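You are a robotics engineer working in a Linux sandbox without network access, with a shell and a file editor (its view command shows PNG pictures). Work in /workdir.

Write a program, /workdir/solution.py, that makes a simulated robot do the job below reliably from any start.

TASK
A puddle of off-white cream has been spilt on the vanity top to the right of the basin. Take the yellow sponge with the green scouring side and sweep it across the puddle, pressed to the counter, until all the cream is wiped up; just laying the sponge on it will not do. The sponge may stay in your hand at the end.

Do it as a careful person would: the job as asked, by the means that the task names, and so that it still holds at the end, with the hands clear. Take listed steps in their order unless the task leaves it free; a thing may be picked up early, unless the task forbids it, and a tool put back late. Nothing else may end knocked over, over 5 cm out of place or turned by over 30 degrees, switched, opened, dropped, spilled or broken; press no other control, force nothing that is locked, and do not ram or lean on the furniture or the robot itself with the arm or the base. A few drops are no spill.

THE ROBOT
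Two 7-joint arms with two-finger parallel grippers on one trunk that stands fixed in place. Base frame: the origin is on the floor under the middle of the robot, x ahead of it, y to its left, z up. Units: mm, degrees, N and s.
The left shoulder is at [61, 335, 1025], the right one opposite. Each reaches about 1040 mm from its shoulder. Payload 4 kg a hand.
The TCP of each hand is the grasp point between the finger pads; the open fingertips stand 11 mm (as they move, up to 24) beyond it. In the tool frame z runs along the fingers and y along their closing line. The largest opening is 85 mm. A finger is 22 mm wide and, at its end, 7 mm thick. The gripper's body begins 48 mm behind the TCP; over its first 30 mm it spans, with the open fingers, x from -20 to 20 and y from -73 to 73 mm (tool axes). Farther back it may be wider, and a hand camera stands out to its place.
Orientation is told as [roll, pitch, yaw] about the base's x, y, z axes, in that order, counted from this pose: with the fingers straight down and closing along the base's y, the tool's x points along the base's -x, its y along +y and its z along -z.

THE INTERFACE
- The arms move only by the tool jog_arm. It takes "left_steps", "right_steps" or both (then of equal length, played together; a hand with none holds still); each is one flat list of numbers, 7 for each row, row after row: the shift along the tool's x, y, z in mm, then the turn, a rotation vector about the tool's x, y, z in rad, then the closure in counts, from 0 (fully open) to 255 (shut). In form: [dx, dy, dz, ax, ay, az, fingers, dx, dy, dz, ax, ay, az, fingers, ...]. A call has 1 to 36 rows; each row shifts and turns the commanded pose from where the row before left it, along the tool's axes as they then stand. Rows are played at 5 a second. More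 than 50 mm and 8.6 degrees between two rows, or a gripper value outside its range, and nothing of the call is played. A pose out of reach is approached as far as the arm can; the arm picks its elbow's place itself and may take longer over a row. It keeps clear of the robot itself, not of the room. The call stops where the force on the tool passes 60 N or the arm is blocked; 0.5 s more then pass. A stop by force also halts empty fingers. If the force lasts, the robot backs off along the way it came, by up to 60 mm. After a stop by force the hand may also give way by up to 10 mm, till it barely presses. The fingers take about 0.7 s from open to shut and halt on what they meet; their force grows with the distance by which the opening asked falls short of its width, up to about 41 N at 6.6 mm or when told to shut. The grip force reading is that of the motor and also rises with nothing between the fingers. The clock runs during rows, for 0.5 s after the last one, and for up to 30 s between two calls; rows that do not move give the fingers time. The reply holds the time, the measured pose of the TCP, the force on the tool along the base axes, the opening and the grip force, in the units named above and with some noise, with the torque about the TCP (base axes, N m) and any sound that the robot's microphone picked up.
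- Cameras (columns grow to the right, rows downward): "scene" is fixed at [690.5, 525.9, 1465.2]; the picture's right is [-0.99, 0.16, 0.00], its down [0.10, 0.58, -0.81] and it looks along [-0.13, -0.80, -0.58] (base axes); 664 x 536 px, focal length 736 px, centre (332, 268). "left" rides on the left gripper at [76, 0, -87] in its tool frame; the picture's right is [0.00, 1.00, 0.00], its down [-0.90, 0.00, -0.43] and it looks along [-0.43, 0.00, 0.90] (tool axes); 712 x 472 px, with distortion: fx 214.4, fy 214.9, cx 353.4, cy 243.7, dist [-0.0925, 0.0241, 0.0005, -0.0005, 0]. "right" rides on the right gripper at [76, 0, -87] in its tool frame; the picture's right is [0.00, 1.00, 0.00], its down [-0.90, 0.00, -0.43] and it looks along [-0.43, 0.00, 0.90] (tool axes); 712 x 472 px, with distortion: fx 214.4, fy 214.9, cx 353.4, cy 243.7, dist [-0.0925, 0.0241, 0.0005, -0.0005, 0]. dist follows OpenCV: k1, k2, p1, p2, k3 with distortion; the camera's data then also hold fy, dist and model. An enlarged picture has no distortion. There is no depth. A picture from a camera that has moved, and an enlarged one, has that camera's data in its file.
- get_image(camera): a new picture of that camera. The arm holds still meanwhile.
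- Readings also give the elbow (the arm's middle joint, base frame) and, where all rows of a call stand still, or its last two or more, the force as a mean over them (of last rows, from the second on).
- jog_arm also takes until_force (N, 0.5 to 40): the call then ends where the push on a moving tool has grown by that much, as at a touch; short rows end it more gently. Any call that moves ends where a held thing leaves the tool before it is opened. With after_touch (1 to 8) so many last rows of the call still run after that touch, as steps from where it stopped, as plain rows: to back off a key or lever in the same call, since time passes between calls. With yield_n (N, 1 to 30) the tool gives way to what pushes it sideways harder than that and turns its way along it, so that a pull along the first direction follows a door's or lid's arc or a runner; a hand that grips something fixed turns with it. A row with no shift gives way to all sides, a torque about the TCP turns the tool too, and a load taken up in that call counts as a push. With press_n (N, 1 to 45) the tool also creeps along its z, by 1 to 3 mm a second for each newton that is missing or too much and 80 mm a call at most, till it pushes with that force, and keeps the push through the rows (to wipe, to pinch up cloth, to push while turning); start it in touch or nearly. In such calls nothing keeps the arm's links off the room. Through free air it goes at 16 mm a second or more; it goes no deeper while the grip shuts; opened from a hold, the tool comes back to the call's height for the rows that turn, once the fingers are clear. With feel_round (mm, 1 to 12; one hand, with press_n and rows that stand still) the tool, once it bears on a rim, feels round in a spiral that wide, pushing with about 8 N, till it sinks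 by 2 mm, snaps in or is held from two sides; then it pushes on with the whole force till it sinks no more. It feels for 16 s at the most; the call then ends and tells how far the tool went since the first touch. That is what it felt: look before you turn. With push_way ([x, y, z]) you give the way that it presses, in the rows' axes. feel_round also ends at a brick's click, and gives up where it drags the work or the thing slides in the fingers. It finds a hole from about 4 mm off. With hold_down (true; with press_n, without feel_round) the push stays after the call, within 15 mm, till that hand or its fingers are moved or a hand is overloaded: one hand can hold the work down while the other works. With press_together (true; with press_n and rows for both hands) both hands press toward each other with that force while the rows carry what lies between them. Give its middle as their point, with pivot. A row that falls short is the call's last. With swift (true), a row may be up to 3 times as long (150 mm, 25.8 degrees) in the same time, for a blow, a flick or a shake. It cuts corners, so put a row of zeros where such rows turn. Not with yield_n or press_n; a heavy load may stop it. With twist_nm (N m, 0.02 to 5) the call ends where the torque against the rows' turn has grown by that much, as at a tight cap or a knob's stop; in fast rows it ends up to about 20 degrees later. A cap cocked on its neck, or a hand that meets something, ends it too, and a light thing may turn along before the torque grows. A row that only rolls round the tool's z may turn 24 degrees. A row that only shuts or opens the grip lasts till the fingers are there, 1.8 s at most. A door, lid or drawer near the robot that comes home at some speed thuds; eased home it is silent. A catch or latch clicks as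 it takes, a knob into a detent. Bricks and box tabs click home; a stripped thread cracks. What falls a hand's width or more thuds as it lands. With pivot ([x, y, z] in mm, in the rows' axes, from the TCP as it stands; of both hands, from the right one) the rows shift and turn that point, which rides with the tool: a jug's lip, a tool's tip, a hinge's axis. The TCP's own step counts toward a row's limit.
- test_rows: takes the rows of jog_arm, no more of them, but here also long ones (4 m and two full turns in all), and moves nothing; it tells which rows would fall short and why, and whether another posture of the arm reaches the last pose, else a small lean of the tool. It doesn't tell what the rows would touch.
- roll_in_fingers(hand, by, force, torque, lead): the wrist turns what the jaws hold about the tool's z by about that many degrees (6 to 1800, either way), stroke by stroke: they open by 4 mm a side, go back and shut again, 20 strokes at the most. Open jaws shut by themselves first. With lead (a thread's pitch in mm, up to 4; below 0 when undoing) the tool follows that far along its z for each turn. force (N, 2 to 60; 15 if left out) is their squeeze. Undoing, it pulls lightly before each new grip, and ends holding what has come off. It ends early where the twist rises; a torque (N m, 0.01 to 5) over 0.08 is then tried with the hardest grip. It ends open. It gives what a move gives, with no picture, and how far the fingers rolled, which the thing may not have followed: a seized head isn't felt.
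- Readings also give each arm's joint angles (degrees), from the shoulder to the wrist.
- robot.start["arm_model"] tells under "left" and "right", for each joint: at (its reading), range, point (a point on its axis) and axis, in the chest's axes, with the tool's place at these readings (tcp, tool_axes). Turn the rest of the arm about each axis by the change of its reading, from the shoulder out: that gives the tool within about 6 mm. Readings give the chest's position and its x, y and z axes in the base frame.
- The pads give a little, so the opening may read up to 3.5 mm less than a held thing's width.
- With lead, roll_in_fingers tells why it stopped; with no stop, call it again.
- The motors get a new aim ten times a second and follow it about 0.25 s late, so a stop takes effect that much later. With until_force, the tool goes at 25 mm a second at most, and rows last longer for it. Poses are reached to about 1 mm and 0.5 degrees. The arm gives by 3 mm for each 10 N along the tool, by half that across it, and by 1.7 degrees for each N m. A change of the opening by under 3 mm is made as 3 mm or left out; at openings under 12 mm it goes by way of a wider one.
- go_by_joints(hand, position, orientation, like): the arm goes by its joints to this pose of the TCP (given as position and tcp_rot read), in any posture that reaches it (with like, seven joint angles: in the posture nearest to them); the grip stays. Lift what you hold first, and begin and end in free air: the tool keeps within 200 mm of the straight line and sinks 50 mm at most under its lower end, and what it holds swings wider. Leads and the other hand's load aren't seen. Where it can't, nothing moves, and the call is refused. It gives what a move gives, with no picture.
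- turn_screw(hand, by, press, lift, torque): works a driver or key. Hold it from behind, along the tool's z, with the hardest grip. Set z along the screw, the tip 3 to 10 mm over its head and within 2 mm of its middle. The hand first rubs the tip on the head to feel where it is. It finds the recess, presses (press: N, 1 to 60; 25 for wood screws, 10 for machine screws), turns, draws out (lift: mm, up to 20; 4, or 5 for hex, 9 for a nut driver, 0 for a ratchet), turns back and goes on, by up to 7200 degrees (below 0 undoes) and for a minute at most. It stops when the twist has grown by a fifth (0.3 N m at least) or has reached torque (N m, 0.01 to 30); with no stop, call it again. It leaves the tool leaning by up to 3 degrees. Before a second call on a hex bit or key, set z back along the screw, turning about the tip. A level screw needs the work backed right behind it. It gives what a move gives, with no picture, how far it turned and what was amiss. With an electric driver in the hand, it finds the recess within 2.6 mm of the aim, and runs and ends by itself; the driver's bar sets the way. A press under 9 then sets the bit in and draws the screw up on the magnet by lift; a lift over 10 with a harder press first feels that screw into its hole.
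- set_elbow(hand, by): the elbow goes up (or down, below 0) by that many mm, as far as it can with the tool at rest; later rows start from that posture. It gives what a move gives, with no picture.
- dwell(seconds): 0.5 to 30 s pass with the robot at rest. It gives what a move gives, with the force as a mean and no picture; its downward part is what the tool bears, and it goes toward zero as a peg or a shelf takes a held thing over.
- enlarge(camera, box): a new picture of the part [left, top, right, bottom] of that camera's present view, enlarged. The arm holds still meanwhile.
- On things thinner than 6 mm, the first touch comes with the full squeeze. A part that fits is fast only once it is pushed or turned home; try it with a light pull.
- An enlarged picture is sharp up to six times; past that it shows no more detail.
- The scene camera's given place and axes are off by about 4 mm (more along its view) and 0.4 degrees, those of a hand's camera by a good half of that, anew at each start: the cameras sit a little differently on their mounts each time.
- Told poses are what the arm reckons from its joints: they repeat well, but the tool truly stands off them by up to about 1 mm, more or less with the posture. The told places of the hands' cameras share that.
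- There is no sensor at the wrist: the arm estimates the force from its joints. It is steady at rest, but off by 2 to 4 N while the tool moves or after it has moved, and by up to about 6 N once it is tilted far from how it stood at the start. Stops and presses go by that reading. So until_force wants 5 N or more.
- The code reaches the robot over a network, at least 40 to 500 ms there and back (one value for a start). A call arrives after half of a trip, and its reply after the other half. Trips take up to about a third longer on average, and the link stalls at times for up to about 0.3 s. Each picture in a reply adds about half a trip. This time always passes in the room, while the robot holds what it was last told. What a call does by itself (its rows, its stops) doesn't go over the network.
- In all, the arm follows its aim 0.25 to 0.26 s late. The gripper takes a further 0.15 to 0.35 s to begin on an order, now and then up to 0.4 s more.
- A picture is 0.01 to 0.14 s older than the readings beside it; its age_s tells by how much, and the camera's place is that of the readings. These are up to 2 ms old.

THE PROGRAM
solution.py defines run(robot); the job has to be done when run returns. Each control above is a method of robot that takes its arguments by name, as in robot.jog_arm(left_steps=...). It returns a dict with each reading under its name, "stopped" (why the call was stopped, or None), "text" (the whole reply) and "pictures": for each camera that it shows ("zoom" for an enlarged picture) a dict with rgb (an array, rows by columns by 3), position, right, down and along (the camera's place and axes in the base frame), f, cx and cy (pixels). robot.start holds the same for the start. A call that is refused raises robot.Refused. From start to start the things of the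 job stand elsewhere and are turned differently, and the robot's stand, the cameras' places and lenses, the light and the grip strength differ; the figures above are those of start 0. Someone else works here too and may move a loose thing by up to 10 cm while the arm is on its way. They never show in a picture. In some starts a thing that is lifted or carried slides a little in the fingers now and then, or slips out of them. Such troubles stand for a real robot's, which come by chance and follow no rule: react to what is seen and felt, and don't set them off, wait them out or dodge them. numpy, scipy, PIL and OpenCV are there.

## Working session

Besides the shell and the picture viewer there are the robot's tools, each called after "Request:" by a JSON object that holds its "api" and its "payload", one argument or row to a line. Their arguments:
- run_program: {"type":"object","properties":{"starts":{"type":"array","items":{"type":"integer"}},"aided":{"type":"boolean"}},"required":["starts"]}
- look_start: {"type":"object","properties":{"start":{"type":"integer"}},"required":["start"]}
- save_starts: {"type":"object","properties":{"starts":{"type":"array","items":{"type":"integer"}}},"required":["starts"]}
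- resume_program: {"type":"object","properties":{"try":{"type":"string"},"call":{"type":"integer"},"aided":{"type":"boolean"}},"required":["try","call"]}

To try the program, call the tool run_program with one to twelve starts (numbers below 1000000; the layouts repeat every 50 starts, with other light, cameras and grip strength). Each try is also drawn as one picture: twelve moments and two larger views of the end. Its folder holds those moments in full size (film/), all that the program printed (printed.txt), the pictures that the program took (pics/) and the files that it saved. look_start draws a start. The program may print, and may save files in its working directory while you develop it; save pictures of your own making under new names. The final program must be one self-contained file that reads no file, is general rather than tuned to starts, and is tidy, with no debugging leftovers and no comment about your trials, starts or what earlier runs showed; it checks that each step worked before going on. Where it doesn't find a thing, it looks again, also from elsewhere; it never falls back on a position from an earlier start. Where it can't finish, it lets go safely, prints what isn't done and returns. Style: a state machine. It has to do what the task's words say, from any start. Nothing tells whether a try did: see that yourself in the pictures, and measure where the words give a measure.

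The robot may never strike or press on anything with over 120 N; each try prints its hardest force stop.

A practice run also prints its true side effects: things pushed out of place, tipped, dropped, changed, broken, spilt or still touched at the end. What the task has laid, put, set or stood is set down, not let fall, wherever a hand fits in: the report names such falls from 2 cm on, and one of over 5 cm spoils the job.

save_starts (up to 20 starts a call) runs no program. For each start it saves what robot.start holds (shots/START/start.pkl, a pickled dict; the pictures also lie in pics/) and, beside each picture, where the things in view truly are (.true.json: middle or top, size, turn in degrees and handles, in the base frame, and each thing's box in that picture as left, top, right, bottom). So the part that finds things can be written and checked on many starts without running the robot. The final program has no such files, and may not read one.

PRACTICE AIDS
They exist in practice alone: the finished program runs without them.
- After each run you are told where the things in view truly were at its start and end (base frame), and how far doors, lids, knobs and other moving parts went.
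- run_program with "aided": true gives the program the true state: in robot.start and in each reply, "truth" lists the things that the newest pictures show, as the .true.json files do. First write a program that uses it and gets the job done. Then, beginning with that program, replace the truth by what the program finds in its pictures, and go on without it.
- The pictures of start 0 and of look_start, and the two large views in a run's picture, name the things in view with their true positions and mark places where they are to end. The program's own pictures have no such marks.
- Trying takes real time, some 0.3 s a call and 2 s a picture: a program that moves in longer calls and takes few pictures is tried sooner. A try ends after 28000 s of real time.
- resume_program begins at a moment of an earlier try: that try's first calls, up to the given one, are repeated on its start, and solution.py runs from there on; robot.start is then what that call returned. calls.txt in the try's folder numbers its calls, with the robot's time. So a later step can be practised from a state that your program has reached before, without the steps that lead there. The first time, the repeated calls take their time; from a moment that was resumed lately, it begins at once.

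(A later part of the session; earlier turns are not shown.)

```bash
cd /workdir; ls; wc -l main.py dev_tail.py; cat main.py
```

```text
chk.py
dev_tail.py
lib0.py
m0.png
m1.png
main.py
pics
reach.py
runs
shots
solution.py
start0
summ.py
t1.py
t2.py
t3.py
t4.py
util.py
vis.py
  610 main.py
   20 dev_tail.py
  630 total
"""Wipe a puddle of cream off the vanity top with the sponge.

The left hand does the work. It leans forward with its camera on top, because
the counter lies beyond the reach of a hand that points straight down.
Units are mm, degrees and N; places are in the base frame. A heading is the
level direction in which the leaning fingers point.
"""
from dataclasses import dataclass

import cv2
import numpy as np
from scipy import ndimage
from scipy.optimize import least_squares
from scipy.spatial.transform import Rotation

# The sponge, and its green pad as the cameras see it.
SPONGE_HEIGHT = 31.0
PAD_LENGTH, PAD_WIDTH, PAD_THICKNESS, PAD_CORNER = 94.0, 63.5, 5.0, 7.3

# The gripper: closures in counts, and how far a half-shut finger ends beyond the TCP.
OPEN, HOLD, PRONGS = 0, 152, 146
FINGER_END, FINGER_HALF_WIDTH = 22.5, 11.0
HOLD_FORCE = 2.0
GRIP_CLEARANCE = 12.0      # fingertips over the counter as they take the sponge
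MIN_CLEARANCE = 3.0        # ... and at the least while they press it down

REACH_RESERVE = 16.0
LOOK_TILT, TURN_TILT = 40.0, 55.0
CARRY_LIFT = 16.0
WIPE_FORCE, MIN_WIPE_FORCE = 8.0, 4.0
LANE_SPACING, LANE_INSET, RUN_UP = 36.0, 18.0, 16.0

# Cream is yellower than the counter, as log(sqrt(red * green) / blue), by at least this.
CREAM_TINT, SPOT_TINT = 0.023, 0.019

UP = np.array([0.0, 0.0, 1.0])
FINGERS_DOWN = np.diag([-1.0, 1.0, -1.0])


class Unfinished(Exception):
    """The job cannot go on; the message tells why."""


# ---------------------------------------------------------------- geometry

def way(heading):
    return np.array([np.cos(np.radians(heading)), np.sin(np.radians(heading))])


def fold(angle):
    """The same line's angle, within -90 to 90 degrees."""
    return (angle + 90.0) % 180.0 - 90.0


@dataclass
class Pose:
    position: np.ndarray
    axes: np.ndarray

    @staticmethod
    def leaning(place, z, heading, tilt):
        ahead = np.append(way(heading), 0.0)
        sin, cos = np.sin(np.radians(tilt)), np.cos(np.radians(tilt))
        x_axis, z_axis = cos * ahead + sin * UP, sin * ahead - cos * UP
        return Pose(np.append(place, z), np.column_stack([x_axis, np.cross(z_axis, x_axis), z_axis]))

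    def raised(self, by):
        return Pose(self.position + by * UP, self.axes)

    def backed(self, by):
        return Pose(self.position - by * self.axes[:, 2], self.axes)


def fingertip_offset(tilt):
    """How far the lowest edge of a leaning finger lies ahead of the TCP, and under it."""
    sin, cos = np.sin(np.radians(tilt)), np.cos(np.radians(tilt))
    return FINGER_END * sin - FINGER_HALF_WIDTH * cos, FINGER_END * cos + FINGER_HALF_WIDTH * sin


# ---------------------------------------------------------------- cameras

def lens(picture):
    matrix = np.array([[picture["f"], 0.0, picture["cx"]],
                       [0.0, picture.get("fy", picture["f"]), picture["cy"]],
                       [0.0, 0.0, 1.0]])
    axes = np.array([picture["right"], picture["down"], picture["along"]], float)
    dist = picture.get("dist")
    return matrix, np.zeros(5) if dist is None else np.array(dist, float), axes


def to_pixels(picture, points):
    matrix, (k1, k2, p1, p2, k3), axes = lens(picture)
    seen = (points - np.asarray(picture["position"], float)) @ axes.T
    depth = np.maximum(seen[..., 2], 1.0)
    x, y = seen[..., 0] / depth, seen[..., 1] / depth
    r2 = x * x + y * y
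    gain = 1 + r2 * (k1 + r2 * (k2 + r2 * k3))
    u = x * gain + 2 * p1 * x * y + p2 * (r2 + 2 * x * x)
    v = y * gain + 2 * p2 * x * y + p1 * (r2 + 2 * y * y)
    return np.stack([u, v], axis=-1) * matrix.diagonal()[:2] + matrix[:2, 2]


def to_rays(picture, pixels):
    matrix, dist, axes = lens(picture)
    flat = cv2.undistortPointsIter(np.asarray(pixels, float).reshape(-1, 1, 2), matrix, dist,
                                   None, None, (cv2.TERM_CRITERIA_COUNT, 30, 0)).reshape(-1, 2)
    return np.column_stack([flat, np.ones(len(flat))]) @ axes


def on_level(picture, rays, z):
    eye = np.asarray(picture["position"], float)
    return eye[:2] + rays[:, :2] * ((z - eye[2]) / rays[:, 2:])


def blobs(mask, least):
    labels, _ = ndimage.label(mask)
    sizes = np.bincount(labels.ravel())
    return [labels == k for k in range(1, len(sizes)) if sizes[k] >= least]


def grown(mask, by):
    return ndimage.distance_transform_edt(~mask) <= by if mask.any() else mask


# ---------------------------------------------------------------- finding the sponge

@dataclass
class Sponge:
    middle: np.ndarray
    top: float
    angle: float

    def is_near(self, other, shift, turn):
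        return (np.linalg.norm(self.middle - other.middle) < shift
                and abs(fold(self.angle - other.angle)) < turn)


def green_mask(rgb):
    red, green, blue = cv2.split(cv2.GaussianBlur(rgb.astype(np.float32), (0, 0), 0.7))
    mask = (green - red > 0.19 * green + 2) & (green - blue > 0.11 * green + 2)
    return ndimage.binary_fill_holes(ndimage.binary_opening(mask))


def outline(mask):
    row, column = np.nonzero(mask[:, 1:] != mask[:, :-1])
    upright = np.column_stack([column + 1.0, row + 0.5])
    row, column = np.nonzero(mask[1:] != mask[:-1])
    return np.vstack([upright, np.column_stack([column + 0.5, row + 1.0])])


def pad_gaps(picture, rays, sponge):
    """By how much each ray misses the rim of the green pad; below 0 it hits the pad."""
    axes = np.array([way(sponge.angle), way(sponge.angle + 90)])
    core = np.array([PAD_LENGTH, PAD_WIDTH]) / 2 - PAD_CORNER
    gaps = []
    for z in (sponge.top - 1, sponge.top - PAD_THICKNESS):
        beyond = np.abs((on_level(picture, rays, z) - sponge.middle) @ axes.T) - core
        gaps.append(np.linalg.norm(np.maximum(beyond, 0), axis=1) + np.minimum(beyond.max(axis=1), 0))
    return np.min(gaps, axis=0) - PAD_CORNER


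def fit_sponge(picture, mask):
    """Fit the pad to a green patch; its apparent size gives the height. None if it is no pad."""
    rays = to_rays(picture, outline(mask))
    if rays[:, 2].max() > -0.2:
        return None
    eye_z = picture["position"][2]
    _, sides, _ = cv2.minAreaRect(on_level(picture, rays, eye_z - 1000).astype(np.float32))
    top = eye_z - 1000 * (PAD_LENGTH + PAD_WIDTH) / sum(sides)
    middle, sides, angle = cv2.minAreaRect(on_level(picture, rays, top).astype(np.float32))
    guess = [*middle, top, angle + (90 if sides[1] > sides[0] else 0)]
    fit = least_squares(lambda v: pad_gaps(picture, rays, Sponge(v[:2], v[2], v[3])), guess, loss="cauchy")
    return Sponge(fit.x[:2], fit.x[2], fit.x[3]) if np.mean(np.abs(fit.fun) < 2.0) > 0.7 else None


def find_sponge(picture, counter=None):
    for mask in sorted(blobs(green_mask(picture["rgb"]), 200), key=np.sum, reverse=True):
        sponge = fit_sponge(picture, mask)
        if sponge and (counter is None or abs(sponge.top - SPONGE_HEIGHT - counter) < 40):
            return sponge
    return None


def lies_between_fingers(picture, sponge, heading):
    """Whether the part of the pad that the gripper does not hide is where it is expected."""
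    lengthwise = heading + fold(sponge.angle - heading)
    points = [[*(sponge.middle + ahead * way(lengthwise) + aside * way(lengthwise + 90)), sponge.top]
              for ahead in (-12, 4, 20, 34) for aside in (-20, 0, 20)]
    column, row = to_pixels(picture, np.array(points)).astype(int).T
    return green_mask(picture["rgb"])[row, column].mean() > 0.8


# ---------------------------------------------------------------- finding the cream

class CounterMap:
    """A picture laid flat on a square of the counter, with how yellow each place is."""

    def __init__(self, picture, middle, z, half_size, cell):
        steps = np.arange(-half_size, half_size + cell, cell)
        self.cell = cell
        self.places = np.stack(np.meshgrid(middle[0] + steps, middle[1] + steps, indexing="ij"), axis=-1)
        points = np.dstack([self.places, np.full(self.places.shape[:2], z)])
        pixels = np.clip(to_pixels(picture, points) - 0.5, -9, 9999).astype(np.float32)
        rgb = cv2.GaussianBlur(picture["rgb"].astype(np.float32), (0, 0), 0.8)
        flat = cv2.remap(rgb, pixels[..., 0], pixels[..., 1], cv2.INTER_LINEAR)
        red, green, blue = cv2.split(np.log(cv2.GaussianBlur(flat, (0, 0), 1.3) + 1))

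        light = np.exp((red + green + blue) / 3)
        central = (np.linalg.norm(self.places - middle, axis=-1) < 160.0) & (light > 2)
        self.light = light / np.percentile(light[central], 75)
        tint = (red + green) / 2 - blue
        tint -= np.median(tint[central & (self.light > 0.9)])
        things = (self.light < 0.68) | (np.abs(tint) > 0.12)
        self.bare = ~grown(things, 3 / cell)
        self.near_sponge = grown(green_mask(flat) | (tint > 0.4), 20 / cell)
        self.tint = tint - self.local_median(tint, 220)

    def local_median(self, values, window):
        """The median of the bare counter round each place."""
        stride = max(1, round(window / 15 / self.cell))
        coarse = np.where(self.bare, values, 0.0)[::stride, ::stride].astype(np.float32)
        return cv2.resize(ndimage.median_filter(coarse, 15), values.shape[::-1])

    def puddle(self):
        """The outline of the biggest cream-coloured patch that plain counter surrounds, or None."""
        cream = self.bare & ~self.near_sponge & (self.tint > CREAM_TINT)
        cream = ndimage.binary_opening(cream, iterations=round(4 / self.cell))
        plain = self.bare & (self.tint < 0.6 * CREAM_TINT) & (self.light > 0.8)
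        for patch in sorted(blobs(cream, 500 / self.cell ** 2), key=np.sum, reverse=True):
            ring = grown(patch, 16 / self.cell) & ~grown(patch, 6 / self.cell)
            creamy = 1.2 * CREAM_TINT < np.median(self.tint[patch]) < 4 * CREAM_TINT
            if creamy and np.median(self.light[patch]) > 0.8 and plain[ring].mean() > 0.5:
                return cv2.convexHull(self.places[patch].astype(np.float32))[:, 0].astype(float)
        return None

    def leftovers(self, area):
        """The places within an area (a mask of this map) that carry cream, down to single drops."""
        spots = self.tint - self.local_median(self.tint, 40) > SPOT_TINT
        cream = area & self.bare & ~self.near_sponge & (spots | (self.tint > CREAM_TINT))
        return [self.places[patch] for patch in blobs(cream, 5 / self.cell ** 2)]


def middle_of(places):
    return (places.min(axis=0) + places.max(axis=0)) / 2


# ---------------------------------------------------------------- the arm

class Arm:
    """Straight moves of one hand between poses in the base frame."""

    def __init__(self, robot, side):
        self.robot, self.side = robot, side
        self.reply = robot.start
        self.aim = self.measured()
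        self.closure = OPEN
        model = robot.start["arm_model"][side]
        shoulder, elbow, wrist = np.array(model["point"])[[1, 3, 5]]
        self.shoulder = robot.start["chest position"] + shoulder @ np.array(robot.start["chest axes"])
        self.arm_length = np.linalg.norm(elbow - shoulder) + np.linalg.norm(wrist - elbow)
        self.hand_length = np.linalg.norm(model["tcp"] - wrist)

    def reading(self, name):
        return self.reply[f"{self.side}_{name}"]

    def measured(self):
        turn = Rotation.from_euler("xyz", self.reading("tcp_rot"), degrees=True)
        return Pose(np.array(self.reading("position")), turn.as_matrix() @ FINGERS_DOWN)

    def upward_force(self):
        return self.reading("ft_force")[2]

    def heading_to(self, place):
        x, y = place - self.shoulder[:2]
        return np.degrees(np.arctan2(y, x))

    def reaches(self, pose):
        wrist = pose.backed(self.hand_length).position
        return np.linalg.norm(wrist - self.shoulder) < self.arm_length - REACH_RESERVE

    def play(self, rows, **options):
        """Play the rows; False if the robot stopped them."""
        for first in range(0, len(rows), 36):
            steps = [float(value) for row in rows[first:first + 36] for value in (*row, self.closure)]
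            self.reply = self.robot.jog_arm(**{f"{self.side}_steps": steps}, **options)
            if self.reply["stopped"]:
                self.aim = self.measured()
                return False
        return True

    def follow(self, *poses, step=30.0, turn=7.0, **options):
        """Lead the aim through the poses, by at most step mm and turn degrees a row."""
        rows = []
        for pose in poses:
            shift = pose.position - self.aim.position
            swing = Rotation.from_matrix(self.aim.axes.T @ pose.axes).as_rotvec()
            count = int(max(np.linalg.norm(shift) / step, np.degrees(np.linalg.norm(swing)) / turn)) + 1
            for k in range(count):
                axes = self.aim.axes @ Rotation.from_rotvec(swing * k / count).as_matrix()
                rows.append([*(shift @ axes / count), *(swing / count)])
            self.aim = pose
        return self.play(rows, **options)

    def travel(self, *poses, **pace):
        """Go through free air and make sure of having arrived."""
        goal = poses[-1]
        for _ in range(3):
            if not self.follow(*poses, **pace):
                raise Unfinished(f"the {self.side} arm was stopped ({self.reply['stopped']})")
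            here = self.measured()
            swing = Rotation.from_matrix(here.axes.T @ goal.axes).magnitude()
            if np.linalg.norm(here.position - goal.position) < 4.0 and np.degrees(swing) < 2.0:
                return
            self.reply = self.robot.dwell(seconds=0.5)
            self.aim, poses = self.measured(), (goal,)
        raise Unfinished(f"the {self.side} arm does not get to where it has to be")

    def set_fingers(self, closure):
        self.closure = closure
        self.play([np.zeros(6)] * 4)


# ---------------------------------------------------------------- the job

@dataclass
class Grasp:
    pose: Pose
    heading: float
    tilt: float


class Job:
    """A state machine: each state is a method that returns the next one, or None when done."""

    def __init__(self, robot):
        self.robot = robot
        self.arm = Arm(robot, "left")
        self.counter = None     # height of the counter
        self.sponge = None      # where the sponge was seen last
        self.grasp = None       # how it is to be taken, or is held
        self.puddle = None      # outline of the puddle as it was found
        self.cream = None       # places that still have to be wiped
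        self.holding = False
        self.visits = {}

    def run(self):
        limits = {self.locate_sponge: 8, self.approach: 24, self.turn_sponge: 5, self.take_sponge: 10, self.wipe: 7}
        state = self.make_room
        try:
            while state:
                self.visits[state] = self.visits.get(state, 0) + 1
                if self.visits[state] > limits.get(state, 10):
                    raise Unfinished(f"too many attempts to {state.__name__.replace('_', ' ')}")
                state = state()
            print("Done: the cream is wiped up and the sponge lies on the counter.")
        except (Unfinished, self.robot.Refused) as reason:
            self.withdraw()
            print(f"Not done: the cream has not been seen to be all wiped up, since {reason}.")

    # ---- states

    def make_room(self):
        """Park the right hand before its shoulder, and turn the left hand's camera forward."""
        idle = Arm(self.robot, "right")
        parked = idle.shoulder + [320.0, 0.0, 135.0]
        idle.follow(Pose.leaning(parked[:2], parked[2], 160.0, 0.0))
        lookout = self.lookouts()[0]
        halfway = (self.arm.aim.position + lookout.position) / 2
        self.arm.travel(Pose.leaning(halfway[:2], halfway[2], -100.0, 10.0), lookout)
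        return self.locate_sponge

    def locate_sponge(self):
        for camera in self.overviews():
            self.sponge = self.see_sponge(camera)
            if self.sponge:
                if self.counter is None:
                    self.counter = self.sponge.top - SPONGE_HEIGHT
                return self.locate_cream if self.cream is None else self.approach
        raise Unfinished("the sponge is not to be found lying green side up")

    def locate_cream(self):
        """Pick the puddle out in an overview, then confirm and outline it from close by."""
        for camera in self.overviews():
            rough = CounterMap(self.picture(camera), self.sponge.middle, self.counter, 400.0, 2.0).puddle()
            if rough is None:
                continue
            for view in self.close_views(middle_of(rough)):
                outline_seen = view.puddle()
                if outline_seen is not None:
                    self.puddle = self.cream = outline_seen
                    return self.approach
        raise Unfinished("no puddle is to be found")

    def approach(self):
        """Hover by the sponge and look at it afresh, until it is where the plan has it."""
        self.grasp = self.plan_grasp()
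        if self.grasp:
            self.hop(self.grasp.pose.raised(20.0).backed(65.0))
        else:
            heading = self.arm.heading_to(self.sponge.middle)
            self.hop(Pose.leaning(self.sponge.middle - 65.0 * way(heading), self.sponge.top + 70.0, heading, 50.0))
        seen = self.see_sponge()
        if seen is None:
            return self.locate_sponge
        in_place = seen.is_near(self.sponge, 15.0, 6.0)
        self.sponge = seen
        if not in_place:
            return self.approach
        self.counter = seen.top - SPONGE_HEIGHT
        planned, self.grasp = self.grasp, self.plan_grasp()
        if self.grasp is None:
            return self.turn_sponge
        return self.take_sponge if planned and abs(planned.heading - self.grasp.heading) < 25.0 else self.approach

    def turn_sponge(self):
        """Set two fingertips on the pad and twist the sponge till its length points at the shoulder."""
        sponge = self.sponge
        outward = self.arm.heading_to(sponge.middle)
        ahead, below = fingertip_offset(TURN_TILT)

        def prongs(heading):
            return Pose.leaning(sponge.middle - ahead * way(heading), sponge.top + below, heading, TURN_TILT)

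        span = max((a for a in range(34) if self.arm.reaches(prongs(outward + a))), default=0)
        if span < 5:
            raise Unfinished("the sponge lies out of reach")
        half = np.clip(fold(outward - sponge.angle) / 2, -span, span)
        arc = [prongs(heading) for heading in np.linspace(outward - half, outward + half, 9)]
        self.arm.closure = PRONGS
        self.arm.travel(arc[0].raised(20.0))
        if self.arm.follow(arc[0].raised(-11.0), step=6.0, until_force=15.0):
            self.arm.follow(*(pose.raised(-11.0) for pose in arc[1:]), turn=3.0)
            self.sponge = Sponge(sponge.middle, sponge.top, sponge.angle + 2 * half)
        self.arm.follow(self.arm.aim.raised(45.0), step=10.0)
        self.arm.set_fingers(OPEN)
        return self.approach

    def take_sponge(self):
        pose = self.grasp.pose
        self.arm.travel(pose.raised(28.0), step=15.0)
        if self.arm.follow(pose, step=6.0, until_force=12.0) and lies_between_fingers(self.picture(), self.sponge, self.grasp.heading):
            self.arm.set_fingers(HOLD)
            self.holding = True
            self.arm.follow(pose.raised(CARRY_LIFT), step=6.0)
            if self.grips_sponge():
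                return self.wipe
        self.release()
        return self.approach

    def wipe(self):
        """Sweep the pressed sponge broadside over the cream, lane by lane."""
        strokes = self.plan_strokes()
        start = strokes[0][0]
        self.arm.follow(start.raised(CARRY_LIFT), step=20.0, turn=5.0)
        if not self.grips_sponge():
            self.release()
            return self.locate_sponge
        self.arm.follow(start.raised(6.0), step=5.0)
        unloaded = self.arm.upward_force()
        depth = 6.0
        for begin, end in strokes:
            depth = self.press(begin, depth, unloaded)
            if depth is None or not self.arm.follow(end.raised(-depth), step=10.0) or not self.grips_sponge():
                self.release()
                return self.locate_sponge
        self.release()
        return self.inspect

    def inspect(self):
        """Look from two sides for cream that is left."""
        middle = middle_of(self.puddle)
        radius = np.linalg.norm(self.puddle - middle, axis=1).max() + 45.0
        left = []
        for view in self.close_views(middle):
            left += view.leftovers(np.linalg.norm(view.places - middle, axis=-1) < radius)
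        if not left:
            return None
        self.cream = np.vstack(left)
        return self.locate_sponge

    # ---- looking

    def picture(self, camera="left"):
        return self.robot.get_image(camera=camera)["pictures"][camera]

    def enlarged(self, camera, whole, place, z, radius):
        """An enlarged picture of a round piece of what the camera's whole picture shows."""
        rim = np.array([[*(place + radius * way(angle)), z] for angle in range(0, 360, 30)])
        pixels = np.clip(to_pixels(whole, rim), 0, whole["rgb"].shape[1::-1])
        box = [int(value) for value in (*pixels.min(axis=0), *pixels.max(axis=0))]
        return self.robot.enlarge(camera=camera, box=box)["pictures"]["zoom"]

    def see_sponge(self, camera="left"):
        whole = self.picture(camera)
        rough = find_sponge(whole, self.counter)
        return rough and find_sponge(self.enlarged(camera, whole, rough.middle, rough.top, 80.0), self.counter)

    def lookouts(self):
        x, y, z = self.arm.shoulder
        return [Pose.leaning([x + ahead, y + aside], z + 95.0, heading, LOOK_TILT)
                for ahead, aside, heading in ((450.0, -270.0, -12.0), (430.0, -120.0, -25.0), (420.0, -380.0, -15.0))]

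    def overviews(self):
        """Cameras that overlook the work place, from one viewpoint after another."""
        for lookout in self.lookouts():
            self.hop(lookout)
            yield from ("left", "scene")

    def close_views(self, place):
        """Maps of the counter round a place, from two sides, since glare may hide a part."""
        for swing in (10.0, -22.0):
            heading = self.arm.heading_to(place) + swing
            self.hop(Pose.leaning(place - 130.0 * way(heading), self.counter + 135.0, heading, LOOK_TILT))
            picture = self.enlarged("left", self.picture(), place, self.counter, 115.0)
            yield CounterMap(picture, place, self.counter, 130.0, 0.7)

    def grips_sponge(self):
        return self.arm.reading("finger_force") > HOLD_FORCE

    # ---- planning

    def plan_grasp(self):
        """The least strained grasp across the sponge's width that the arm reaches, or None."""
        sponge = self.sponge
        outward = self.arm.heading_to(sponge.middle)
        lengthwise = outward + fold(sponge.angle - outward)
        toward_outward = np.sign(outward - lengthwise)
        for skew, tilt, short in ((0, 45, 0), (6, 45, 0), (6, 50, 0), (12, 50, 5), (12, 55, 12), (5, 55, 22)):
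            heading = lengthwise + toward_outward * min(skew, abs(outward - lengthwise))
            z = self.counter + GRIP_CLEARANCE + fingertip_offset(tilt)[1]
            pose = Pose.leaning(sponge.middle - short * way(lengthwise), z, heading, tilt)
            if self.arm.reaches(pose.raised(28.0)) and self.arm.reaches(pose.raised(20.0).backed(65.0)):
                return Grasp(pose, heading, tilt)
        return None

    def plan_strokes(self):
        """Pairs of poses, with the sponge just resting: from bare counter over the cream to bare counter.

        The last stroke ends to the right, away from the basin, where the sponge is left.
        """
        heading = self.arm.heading_to(middle_of(self.puddle)) / 2
        ahead, leftward = way(heading), way(heading + 90)
        near, far = np.min(self.cream @ ahead), np.max(self.cream @ ahead)
        spread = max((far - near) / 2 - LANE_INSET, 8.0)
        offsets = np.linspace(spread, -spread, int(2 * spread / LANE_SPACING) + 2)
        lanes = [0.0, *(offset for offset in offsets if abs(offset) > 4.0), 0.0]

        extent = np.vstack([self.puddle, self.cream]) @ leftward
        margin = PAD_WIDTH / 2 + RUN_UP
        ends = [extent.min() - margin, extent.max() + margin]
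        side = int(self.sponge.middle @ leftward > np.mean(ends))
        if (side + len(lanes)) % 2:
            lanes.append(0.0)
        behind = (self.sponge.middle - self.grasp.pose.position[:2]) @ way(self.grasp.heading)

        def pose(lane, across):
            place = ((near + far) / 2 + lane - behind) * ahead + across * leftward
            return Pose.leaning(place, self.grasp.pose.position[2], heading, self.grasp.tilt)

        strokes = []
        for number, lane in enumerate(lanes, 1):
            run_out = 25.0 if number == len(lanes) else 0.0
            strokes.append((pose(lane, ends[side]), pose(lane, ends[1 - side] - run_out)))
            side = 1 - side
        if not all(self.arm.reaches(end) for stroke in strokes for end in stroke):
            raise Unfinished("the cream lies out of reach")
        return strokes

    # ---- moving

    def hop(self, goal):
        """Move the empty hand, rising first so that it passes over the sponge."""
        here = self.arm.aim
        if np.linalg.norm(goal.position - here.position) < 1.0 and np.allclose(goal.axes, here.axes, atol=0.01):
            return
        rise = 0.0 if self.counter is None else self.counter + SPONGE_HEIGHT + 55.0 - here.position[2]
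        self.arm.travel(*([here.raised(rise)] if rise > 0 else []), goal)

    def press(self, resting, depth, unloaded):
        """Aim ever deeper under the resting pose till the sponge is pressed down.

        Returns that depth, or None if the fingers would meet the counter first.
        """
        lowest = self.counter + MIN_CLEARANCE + fingertip_offset(self.grasp.tilt)[1]
        while self.arm.follow(resting.raised(-depth), step=8.0):
            push = self.arm.upward_force() - unloaded
            if push >= WIPE_FORCE:
                return depth
            if self.arm.measured().position[2] < lowest + 1.0 or depth > 26.0:
                return depth if push >= MIN_WIPE_FORCE else None
            depth += np.clip(WIPE_FORCE - push, 2.0, 5.0)
        return None

    def release(self):
        """Bring a held sponge to rest on the counter, open the fingers and lift them clear."""
        if self.holding:
            self.arm.follow(self.arm.aim.raised(self.grasp.pose.position[2] - self.arm.aim.position[2]), step=5.0)
        self.arm.set_fingers(OPEN)
        self.holding = False
        self.arm.follow(self.arm.aim.raised(35.0), self.arm.aim.raised(45.0).backed(25.0), step=12.0)

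    def withdraw(self):
        try:
            self.release()
        except self.robot.Refused as reason:
            print(f"The hand could not be withdrawn: {reason}.")


def run(robot):
    Job(robot).run()
```

```bash
cd /workdir; cat dev_tail.py util.py chk.py summ.py; ls runs
```

```text
# ---- dev logging
np.set_printoptions(precision=1, suppress=True)
def _wrap():
    play = Arm.play
    def p(self, rows, **o):
        ok = play(self, rows, **o); r = self.reading
        print(f"   {self.side[0]} t{self.reply['t']} n{len(rows)} aim{self.aim.position} at{r('position')} {r('tcp_rot')} F{r('ft_force')} op{r('opening')} ff{r('finger_force')} j{np.round(r('joint angles'))}", self.reply['stopped'] or '', [l for l in self.reply['text'].split('\n') if ':' not in l or 'sound' in l or 'short' in l] or '')
        return ok
    Arm.play = p
    for n in ('make_room','locate_sponge','locate_cream','approach','turn_sponge','take_sponge','wipe','inspect'):
        def w(f, n=n):
            def g(self):
                print('STATE', n); nxt = f(self)
                s = self.sponge
                print('  ->', s and (s.middle, round(s.top,1), round(fold(s.angle),1)), 'counter', self.counter and round(self.counter,1), 'grasp', self.grasp and (round(self.grasp.heading), self.grasp.tilt), 'cream', None if self.cream is None else (self.cream.min(0), self.cream.max(0)))
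                return nxt
            g.__name__ = n; return g
        setattr(Job, n, w(getattr(Job, n)))
_wrap()
import pickle, json, numpy as np, cv2
def load(i): return pickle.load(open(f'shots/{i}/start.pkl','rb'))
def truth(i):
    d={}
    for c in ('scene','left','right'):
        for t in json.load(open(f'shots/{i}/pics/000_{c}.true.json'))['things']: d[t['name']]=t
    return d
def project(p,P):
    d=np.asarray(P,float)-np.asarray(p['position'])
    x=d@np.asarray(p['right']);y=d@np.asarray(p['down']);z=d@np.asarray(p['along'])
    z=np.where(z<1,np.nan,z)
    x=x/z;y=y/z
    if p.get('dist') is not None:
        k1,k2,p1,p2,k3=p['dist'];r=x*x+y*y;g=1+k1*r+k2*r*r+k3*r**3
        x,y=x*g+2*p1*x*y+p2*(r+2*x*x),y*g+p1*(r+2*y*y)+2*p2*x*y
    return np.stack([p['f']*x+p['cx'],p.get('fy',p['f'])*y+p['cy']],-1)
def top(p,z,x0=600,x1=1050,y0=-400,y1=350,s=1.0):
    X,Y=np.meshgrid(np.arange(x1,x0,-s),np.arange(y1,y0,-s),indexing='ij')
    uv=np.nan_to_num(project(p,np.stack([X,Y,np.full_like(X,z,dtype=float)],-1)),nan=-9).astype(np.float32)
    return cv2.remap(p['rgb'],uv[...,0]-.5,uv[...,1]-.5,cv2.INTER_LINEAR)
def sheet(run,names,cols=3,out='m0.png',w=712,h=536):
    ims=[]
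    for n in names:
        im=pickle.load(open(f'runs/{run}/{n}.pkl','rb'))['rgb'];o=np.zeros((h,w,3),np.uint8);im=im[:h,:w];o[:im.shape[0],:im.shape[1]]=im
        cv2.putText(o,n,(5,20),0,.7,(255,0,0),2);ims.append(o)
    grid(ims,cols,out)
def grid(ims,cols,out='m0.png',scale=1):
    ims=list(ims)
    while len(ims)%cols: ims.append(ims[0]*0)
    im=np.vstack([np.hstack(ims[i:i+cols]) for i in range(0,len(ims),cols)])
    if scale!=1: im=cv2.resize(im,None,fx=scale,fy=scale,interpolation=cv2.INTER_AREA)
    cv2.imwrite(out,im[...,::-1])
def enh(im,g=4):
    m=np.median(im.reshape(-1,3)[im.reshape(-1,3).sum(1)>250],0);return np.clip((im-m)*g+150,0,255).astype(np.uint8)
import glob,os,re
from PIL import Image
def pic(path):
    p=json.load(open(path[:-4]+'.json'));p['rgb']=np.array(Image.open(path).convert('RGB'));return p
import sys; from util import *
pat=sys.argv[1]; rows=[]
for d in sorted(glob.glob(f'runs/{pat}_start*'),key=lambda d:(d.split('_')[0],int(d.split('start')[1]))):
    zs=[pic(f) for f in sorted(glob.glob(d+'/pics/*_zoom.png'))]
    # close views of the puddle: camera about 250 mm over the counter
    zs=[z for z in zs if 1105<z['position'][2]<1160 and z['along'][2]<-0.95]
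    if len(zs)<3: print(d,'few views');continue
    z=zs[0];c=np.array(z['position'][:2])+130*np.array(z['along'][:2])/np.hypot(*z['along'][:2])
    ims=[enh(top(p,880,c[0]-125,c[0]+125,c[1]-125,c[1]+125,.8)[:312,:312],4) for p in (zs[0],zs[-2],zs[-1])]
    im=np.hstack(ims).copy();cv2.putText(im,d[5:],(5,20),0,.6,(255,0,0),2);rows.append(im)
grid(rows,2)
import sys,glob,re
for d in sorted(glob.glob(f'runs/{sys.argv[1]}_start*'),key=lambda d:(d.split('_')[0],int(d.split('start')[1]))):
    t=open(d+'/printed.txt').read().split('\n')
    st=[l[6:] for l in t if l.startswith('STATE')]
    ab={'make_room':'','locate_sponge':'S','locate_cream':'C','approach':'a','turn_sponge':'T','take_sponge':'G','wipe':'W','inspect':'I'}
    g=[t[i-1] for i,l in enumerate(t) if l=='STATE take_sponge']
    ch=[]
    for l in g:
        l=l.replace('np.float64','').replace('array','');ch.append(l[5:l.index('cream')])
    zs=[float(m.group(1)) for l in t for m in [re.search(r'at\[[^,]+,[^,]+, ([\d.]+)\]',l)] if m]
    print(d[5:],''.join(ab.get(s,'<'+s+'>') for s in st),'minz',min(zs) if zs else None,ch,[l for l in t if l][-1][:90])
003_start0
004_start0
005_start0
006_start14
007_start0
007_start14
008_start12
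008_start13
008_start15
008_start2
008_start20
008_start22
008_start30
008_start31
008_start32
008_start7
```

```bash
cd /workdir; python3 chk.py 008; python3 summ.py 008; ls runs/008_start2/pics runs/008_start12/pics
```

```text
008_start2 SCaGWISaGWISaGWISaGWISaGWISaGWISaGWISaG minz 909.3 ['(([670.3,  14.7]), (912.0), (61.4)) counter 881.0 grasp (49, 50) ', '(([764.4, -22.8]), (911.7), (0.2)) counter 880.7 grasp (0, 45) ', '(([699.5, -12.6]), (911.6), (-8.4)) counter 880.6 grasp (-8, 45) ', '(([698.5, -31.3]), (911.5), (-8.9)) counter 880.5 grasp (-9, 45) ', '(([698.3, -15.4]), (911.5), (-10.0)) counter 880.5 grasp (-10, 45) ', '(([699.2, -13.1]), (911.5), (-9.6)) counter 880.5 grasp (-10, 45) ', '(([698. , -13.2]), (911.2), (-8.1)) counter 880.2 grasp (-8, 45) ', '(([697.8, -12.7]), (911.4), (-8.5)) counter 880.4 grasp (-8, 45) '] Not done: the cream has not been seen to be all wiped up, since too many attempts to wipe.
008_start7 SCaGWI minz 912.6 ['(([763.7, -75.9]), (915.8), (83.7)) counter 884.8 grasp (-84, 50) '] Done: the cream is wiped up and the sponge lies on the counter.
008_start12 SCaGWISaGWISaGWISaGWISaGWISaGWISaGWISaG minz 909.9 ['(([622.2, 239.2]), (915.3), (34.3)) counter 884.3 grasp (34, 45) ', '(([713.8,  29. ]), (914.7), (-7.1)) counter 883.7 grasp (-7, 45) ', '(([651.2,  36.7]), (914.5), (-7.9)) counter 883.5 grasp (-8, 45) ', '(([650.8,  33.8]), (914.3), (-7.7)) counter 883.3 grasp (-8, 45) ', '(([653.1,  39.7]), (914.5), (-6.5)) counter 883.5 grasp (-7, 45) ', '(([650. ,  37.7]), (914.0), (-6.6)) counter 883.0 grasp (-7, 45) ', '(([651. ,  38.5]), (913.9), (-7.6)) counter 882.9 grasp (-8, 45) ', '(([650.5,  37.9]), (914.2), (-7.9)) counter 883.2 grasp (-8, 45) '] Not done: the cream has not been seen to be all wiped up, since too many attempts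 to wipe.
008_start13 SCaTaGWISaGWI minz 908.7 ['(([865.3, -24.8]), (911.3), (-26.4)) counter 880.3 grasp (-26, 45) ', '(([811.9, -24.4]), (911.0), (-8.3)) counter 880.0 grasp (-8, 45) '] Done: the cream is wiped up and the sponge lies on the counter.
008_start15 SCaGWI minz 907.4 ['(([948.7,  24.5]), (909.8), (-52.6)) counter 878.8 grasp (-41, 55) '] Done: the cream is wiped up and the sponge lies on the counter.
008_start20 SCaTaGWISaGWISaGWI minz 904.3 ['(([740.4, -53.9]), (905.5), (-14.2)) counter 874.5 grasp (-14, 45) ', '(([814.6, -26.7]), (905.2), (-7.5)) counter 874.2 grasp (-7, 45) ', '(([856.7, -52.9]), (905.7), (-8.3)) counter 874.7 grasp (-8, 45) '] Done: the cream is wiped up and the sponge lies on the counter.
008_start22 SCaGWISaGWISaGWI minz 912.8 ['(([729.1, -20.9]), (917.7), (85.0)) counter 886.7 grasp (-89, 45) ', '(([813.7, -25.2]), (917.3), (-10.7)) counter 886.3 grasp (-11, 45) ', '(([849.3, -52.8]), (917.2), (-8.4)) counter 886.2 grasp (-8, 45) '] Done: the cream is wiped up and the sponge lies on the counter.
008_start30 SCaTaGWI minz 908.1 ['(([713.1, -95.5]), (908.5), (-12.3)) counter 877.5 grasp (-12, 45) '] Done: the cream is wiped up and the sponge lies on the counter.
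008_start31 SCaGWI minz 910.7 ['(([ 618.6, -113.3]), (914.5), (70.4)) counter 883.5 grasp (-110, 45) '] Done: the cream is wiped up and the sponge lies on the counter.
008_start32 SCaGWI minz 906.6 ['(([842.5, -86.7]), (908.6), (-5.9)) counter 877.6 grasp (-6, 45) '] Done: the cream is wiped up and the sponge lies on the counter.
runs/008_start12/pics:
000_left.json
000_left.png
000_right.json
000_right.png
000_scene.json
000_scene.png
004_left.json
004_left.png
005_zoom.json
005_zoom.png
006_left.json
006_left.png
008_left.json
008_left.png
009_zoom.json
009_zoom.png
012_left.json
012_left.png
013_zoom.json
013_zoom.png
016_left.json
016_left.png
049_left.json
049_left.png
050_zoom.json
050_zoom.png
053_left.json
053_left.png
054_zoom.json
054_zoom.png
056_left.json
056_left.png
057_zoom.json
057_zoom.png
060_left.json
060_left.png
061_zoom.json
061_zoom.png
064_left.json
064_left.png
090_left.json
090_left.png
091_zoom.json
091_zoom.png
093_left.json
093_left.png
094_zoom.json
094_zoom.png
096_left.json
096_left.png
098_zoom.json
098_zoom.png
100_left.json
100_left.png
101_zoom.json
101_zoom.png
105_left.json
105_left.png
132_left.json
132_left.png
133_zoom.json
133_zoom.png
135_left.json
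135_left.png
136_zoom.json
136_zoom.png
139_left.json
139_left.png
140_zoom.json
140_zoom.png
142_left.json
142_left.png
143_zoom.json
143_zoom.png
147_left.json
147_left.png
171_left.json
171_left.png
172_zoom.json
172_zoom.png
174_left.json
174_left.png
175_zoom.json
175_zoom.png
177_left.json
177_left.png
178_zoom.json
178_zoom.png
180_left.json
180_left.png
182_zoom.json
182_zoom.png
185_left.json
185_left.png
209_left.json
209_left.png
210_zoom.json
210_zoom.png
212_left.json
212_left.png
213_zoom.json
213_zoom.png
215_left.json
215_left.png
216_zoom.json
216_zoom.png
218_left.json
218_left.png
219_zoom.json
219_zoom.png
223_left.json
223_left.png
247_left.json
247_left.png
248_zoom.json
248_zoom.png
250_left.json
250_left.png
251_zoom.json
251_zoom.png
253_left.json
253_left.png
254_zoom.json
254_zoom.png
256_left.json
256_left.png
257_zoom.json
257_zoom.png
261_left.json
261_left.png
285_left.json
285_left.png
286_zoom.json
286_zoom.png
288_left.json
288_left.png
289_zoom.json
289_zoom.png
291_left.json
291_left.png
292_zoom.json
292_zoom.png
294_left.json
294_left.png
295_zoom.json
295_zoom.png
299_left.json
299_left.png

runs/008_start2/pics:
000_left.json
000_left.png
000_right.json
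000_right.png
000_scene.json
000_scene.png
004_left.json
004_left.png
005_zoom.json
005_zoom.png
006_left.json
006_left.png
008_left.json
008_left.png
009_zoom.json
009_zoom.png
012_left.json
012_left.png
013_zoom.json
013_zoom.png
016_left.json
016_left.png
044_left.json
044_left.png
045_zoom.json
045_zoom.png
047_left.json
047_left.png
048_zoom.json
048_zoom.png
051_left.json
051_left.png
052_zoom.json
052_zoom.png
054_left.json
054_left.png
055_zoom.json
055_zoom.png
059_left.json
059_left.png
086_left.json
086_left.png
087_zoom.json
087_zoom.png
089_left.json
089_left.png
090_zoom.json
090_zoom.png
092_left.json
092_left.png
093_zoom.json
093_zoom.png
096_left.json
096_left.png
097_zoom.json
097_zoom.png
100_left.json
100_left.png
127_left.json
127_left.png
128_zoom.json
128_zoom.png
130_left.json
130_left.png
131_zoom.json
131_zoom.png
133_left.json
133_left.png
134_zoom.json
134_zoom.png
137_left.json
137_left.png
138_zoom.json
138_zoom.png
141_left.json
141_left.png
166_left.json
166_left.png
167_zoom.json
167_zoom.png
169_left.json
169_left.png
170_zoom.json
170_zoom.png
173_left.json
173_left.png
174_zoom.json
174_zoom.png
176_left.json
176_left.png
177_zoom.json
177_zoom.png
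180_left.json
180_left.png
204_left.json
204_left.png
205_zoom.json
205_zoom.png
207_left.json
207_left.png
208_zoom.json
208_zoom.png
210_left.json
210_left.png
211_zoom.json
211_zoom.png
213_left.json
213_left.png
214_zoom.json
214_zoom.png
218_left.json
218_left.png
241_left.json
241_left.png
242_zoom.json
242_zoom.png
244_left.json
244_left.png
245_zoom.json
245_zoom.png
247_left.json
247_left.png
248_zoom.json
248_zoom.png
250_left.json
250_left.png
251_zoom.json
251_zoom.png
255_left.json
255_left.png
278_left.json
278_left.png
279_zoom.json
279_zoom.png
281_left.json
281_left.png
282_zoom.json
282_zoom.png
284_left.json
284_left.png
285_zoom.json
285_zoom.png
287_left.json
287_left.png
288_zoom.json
288_zoom.png
291_left.json
291_left.png
```

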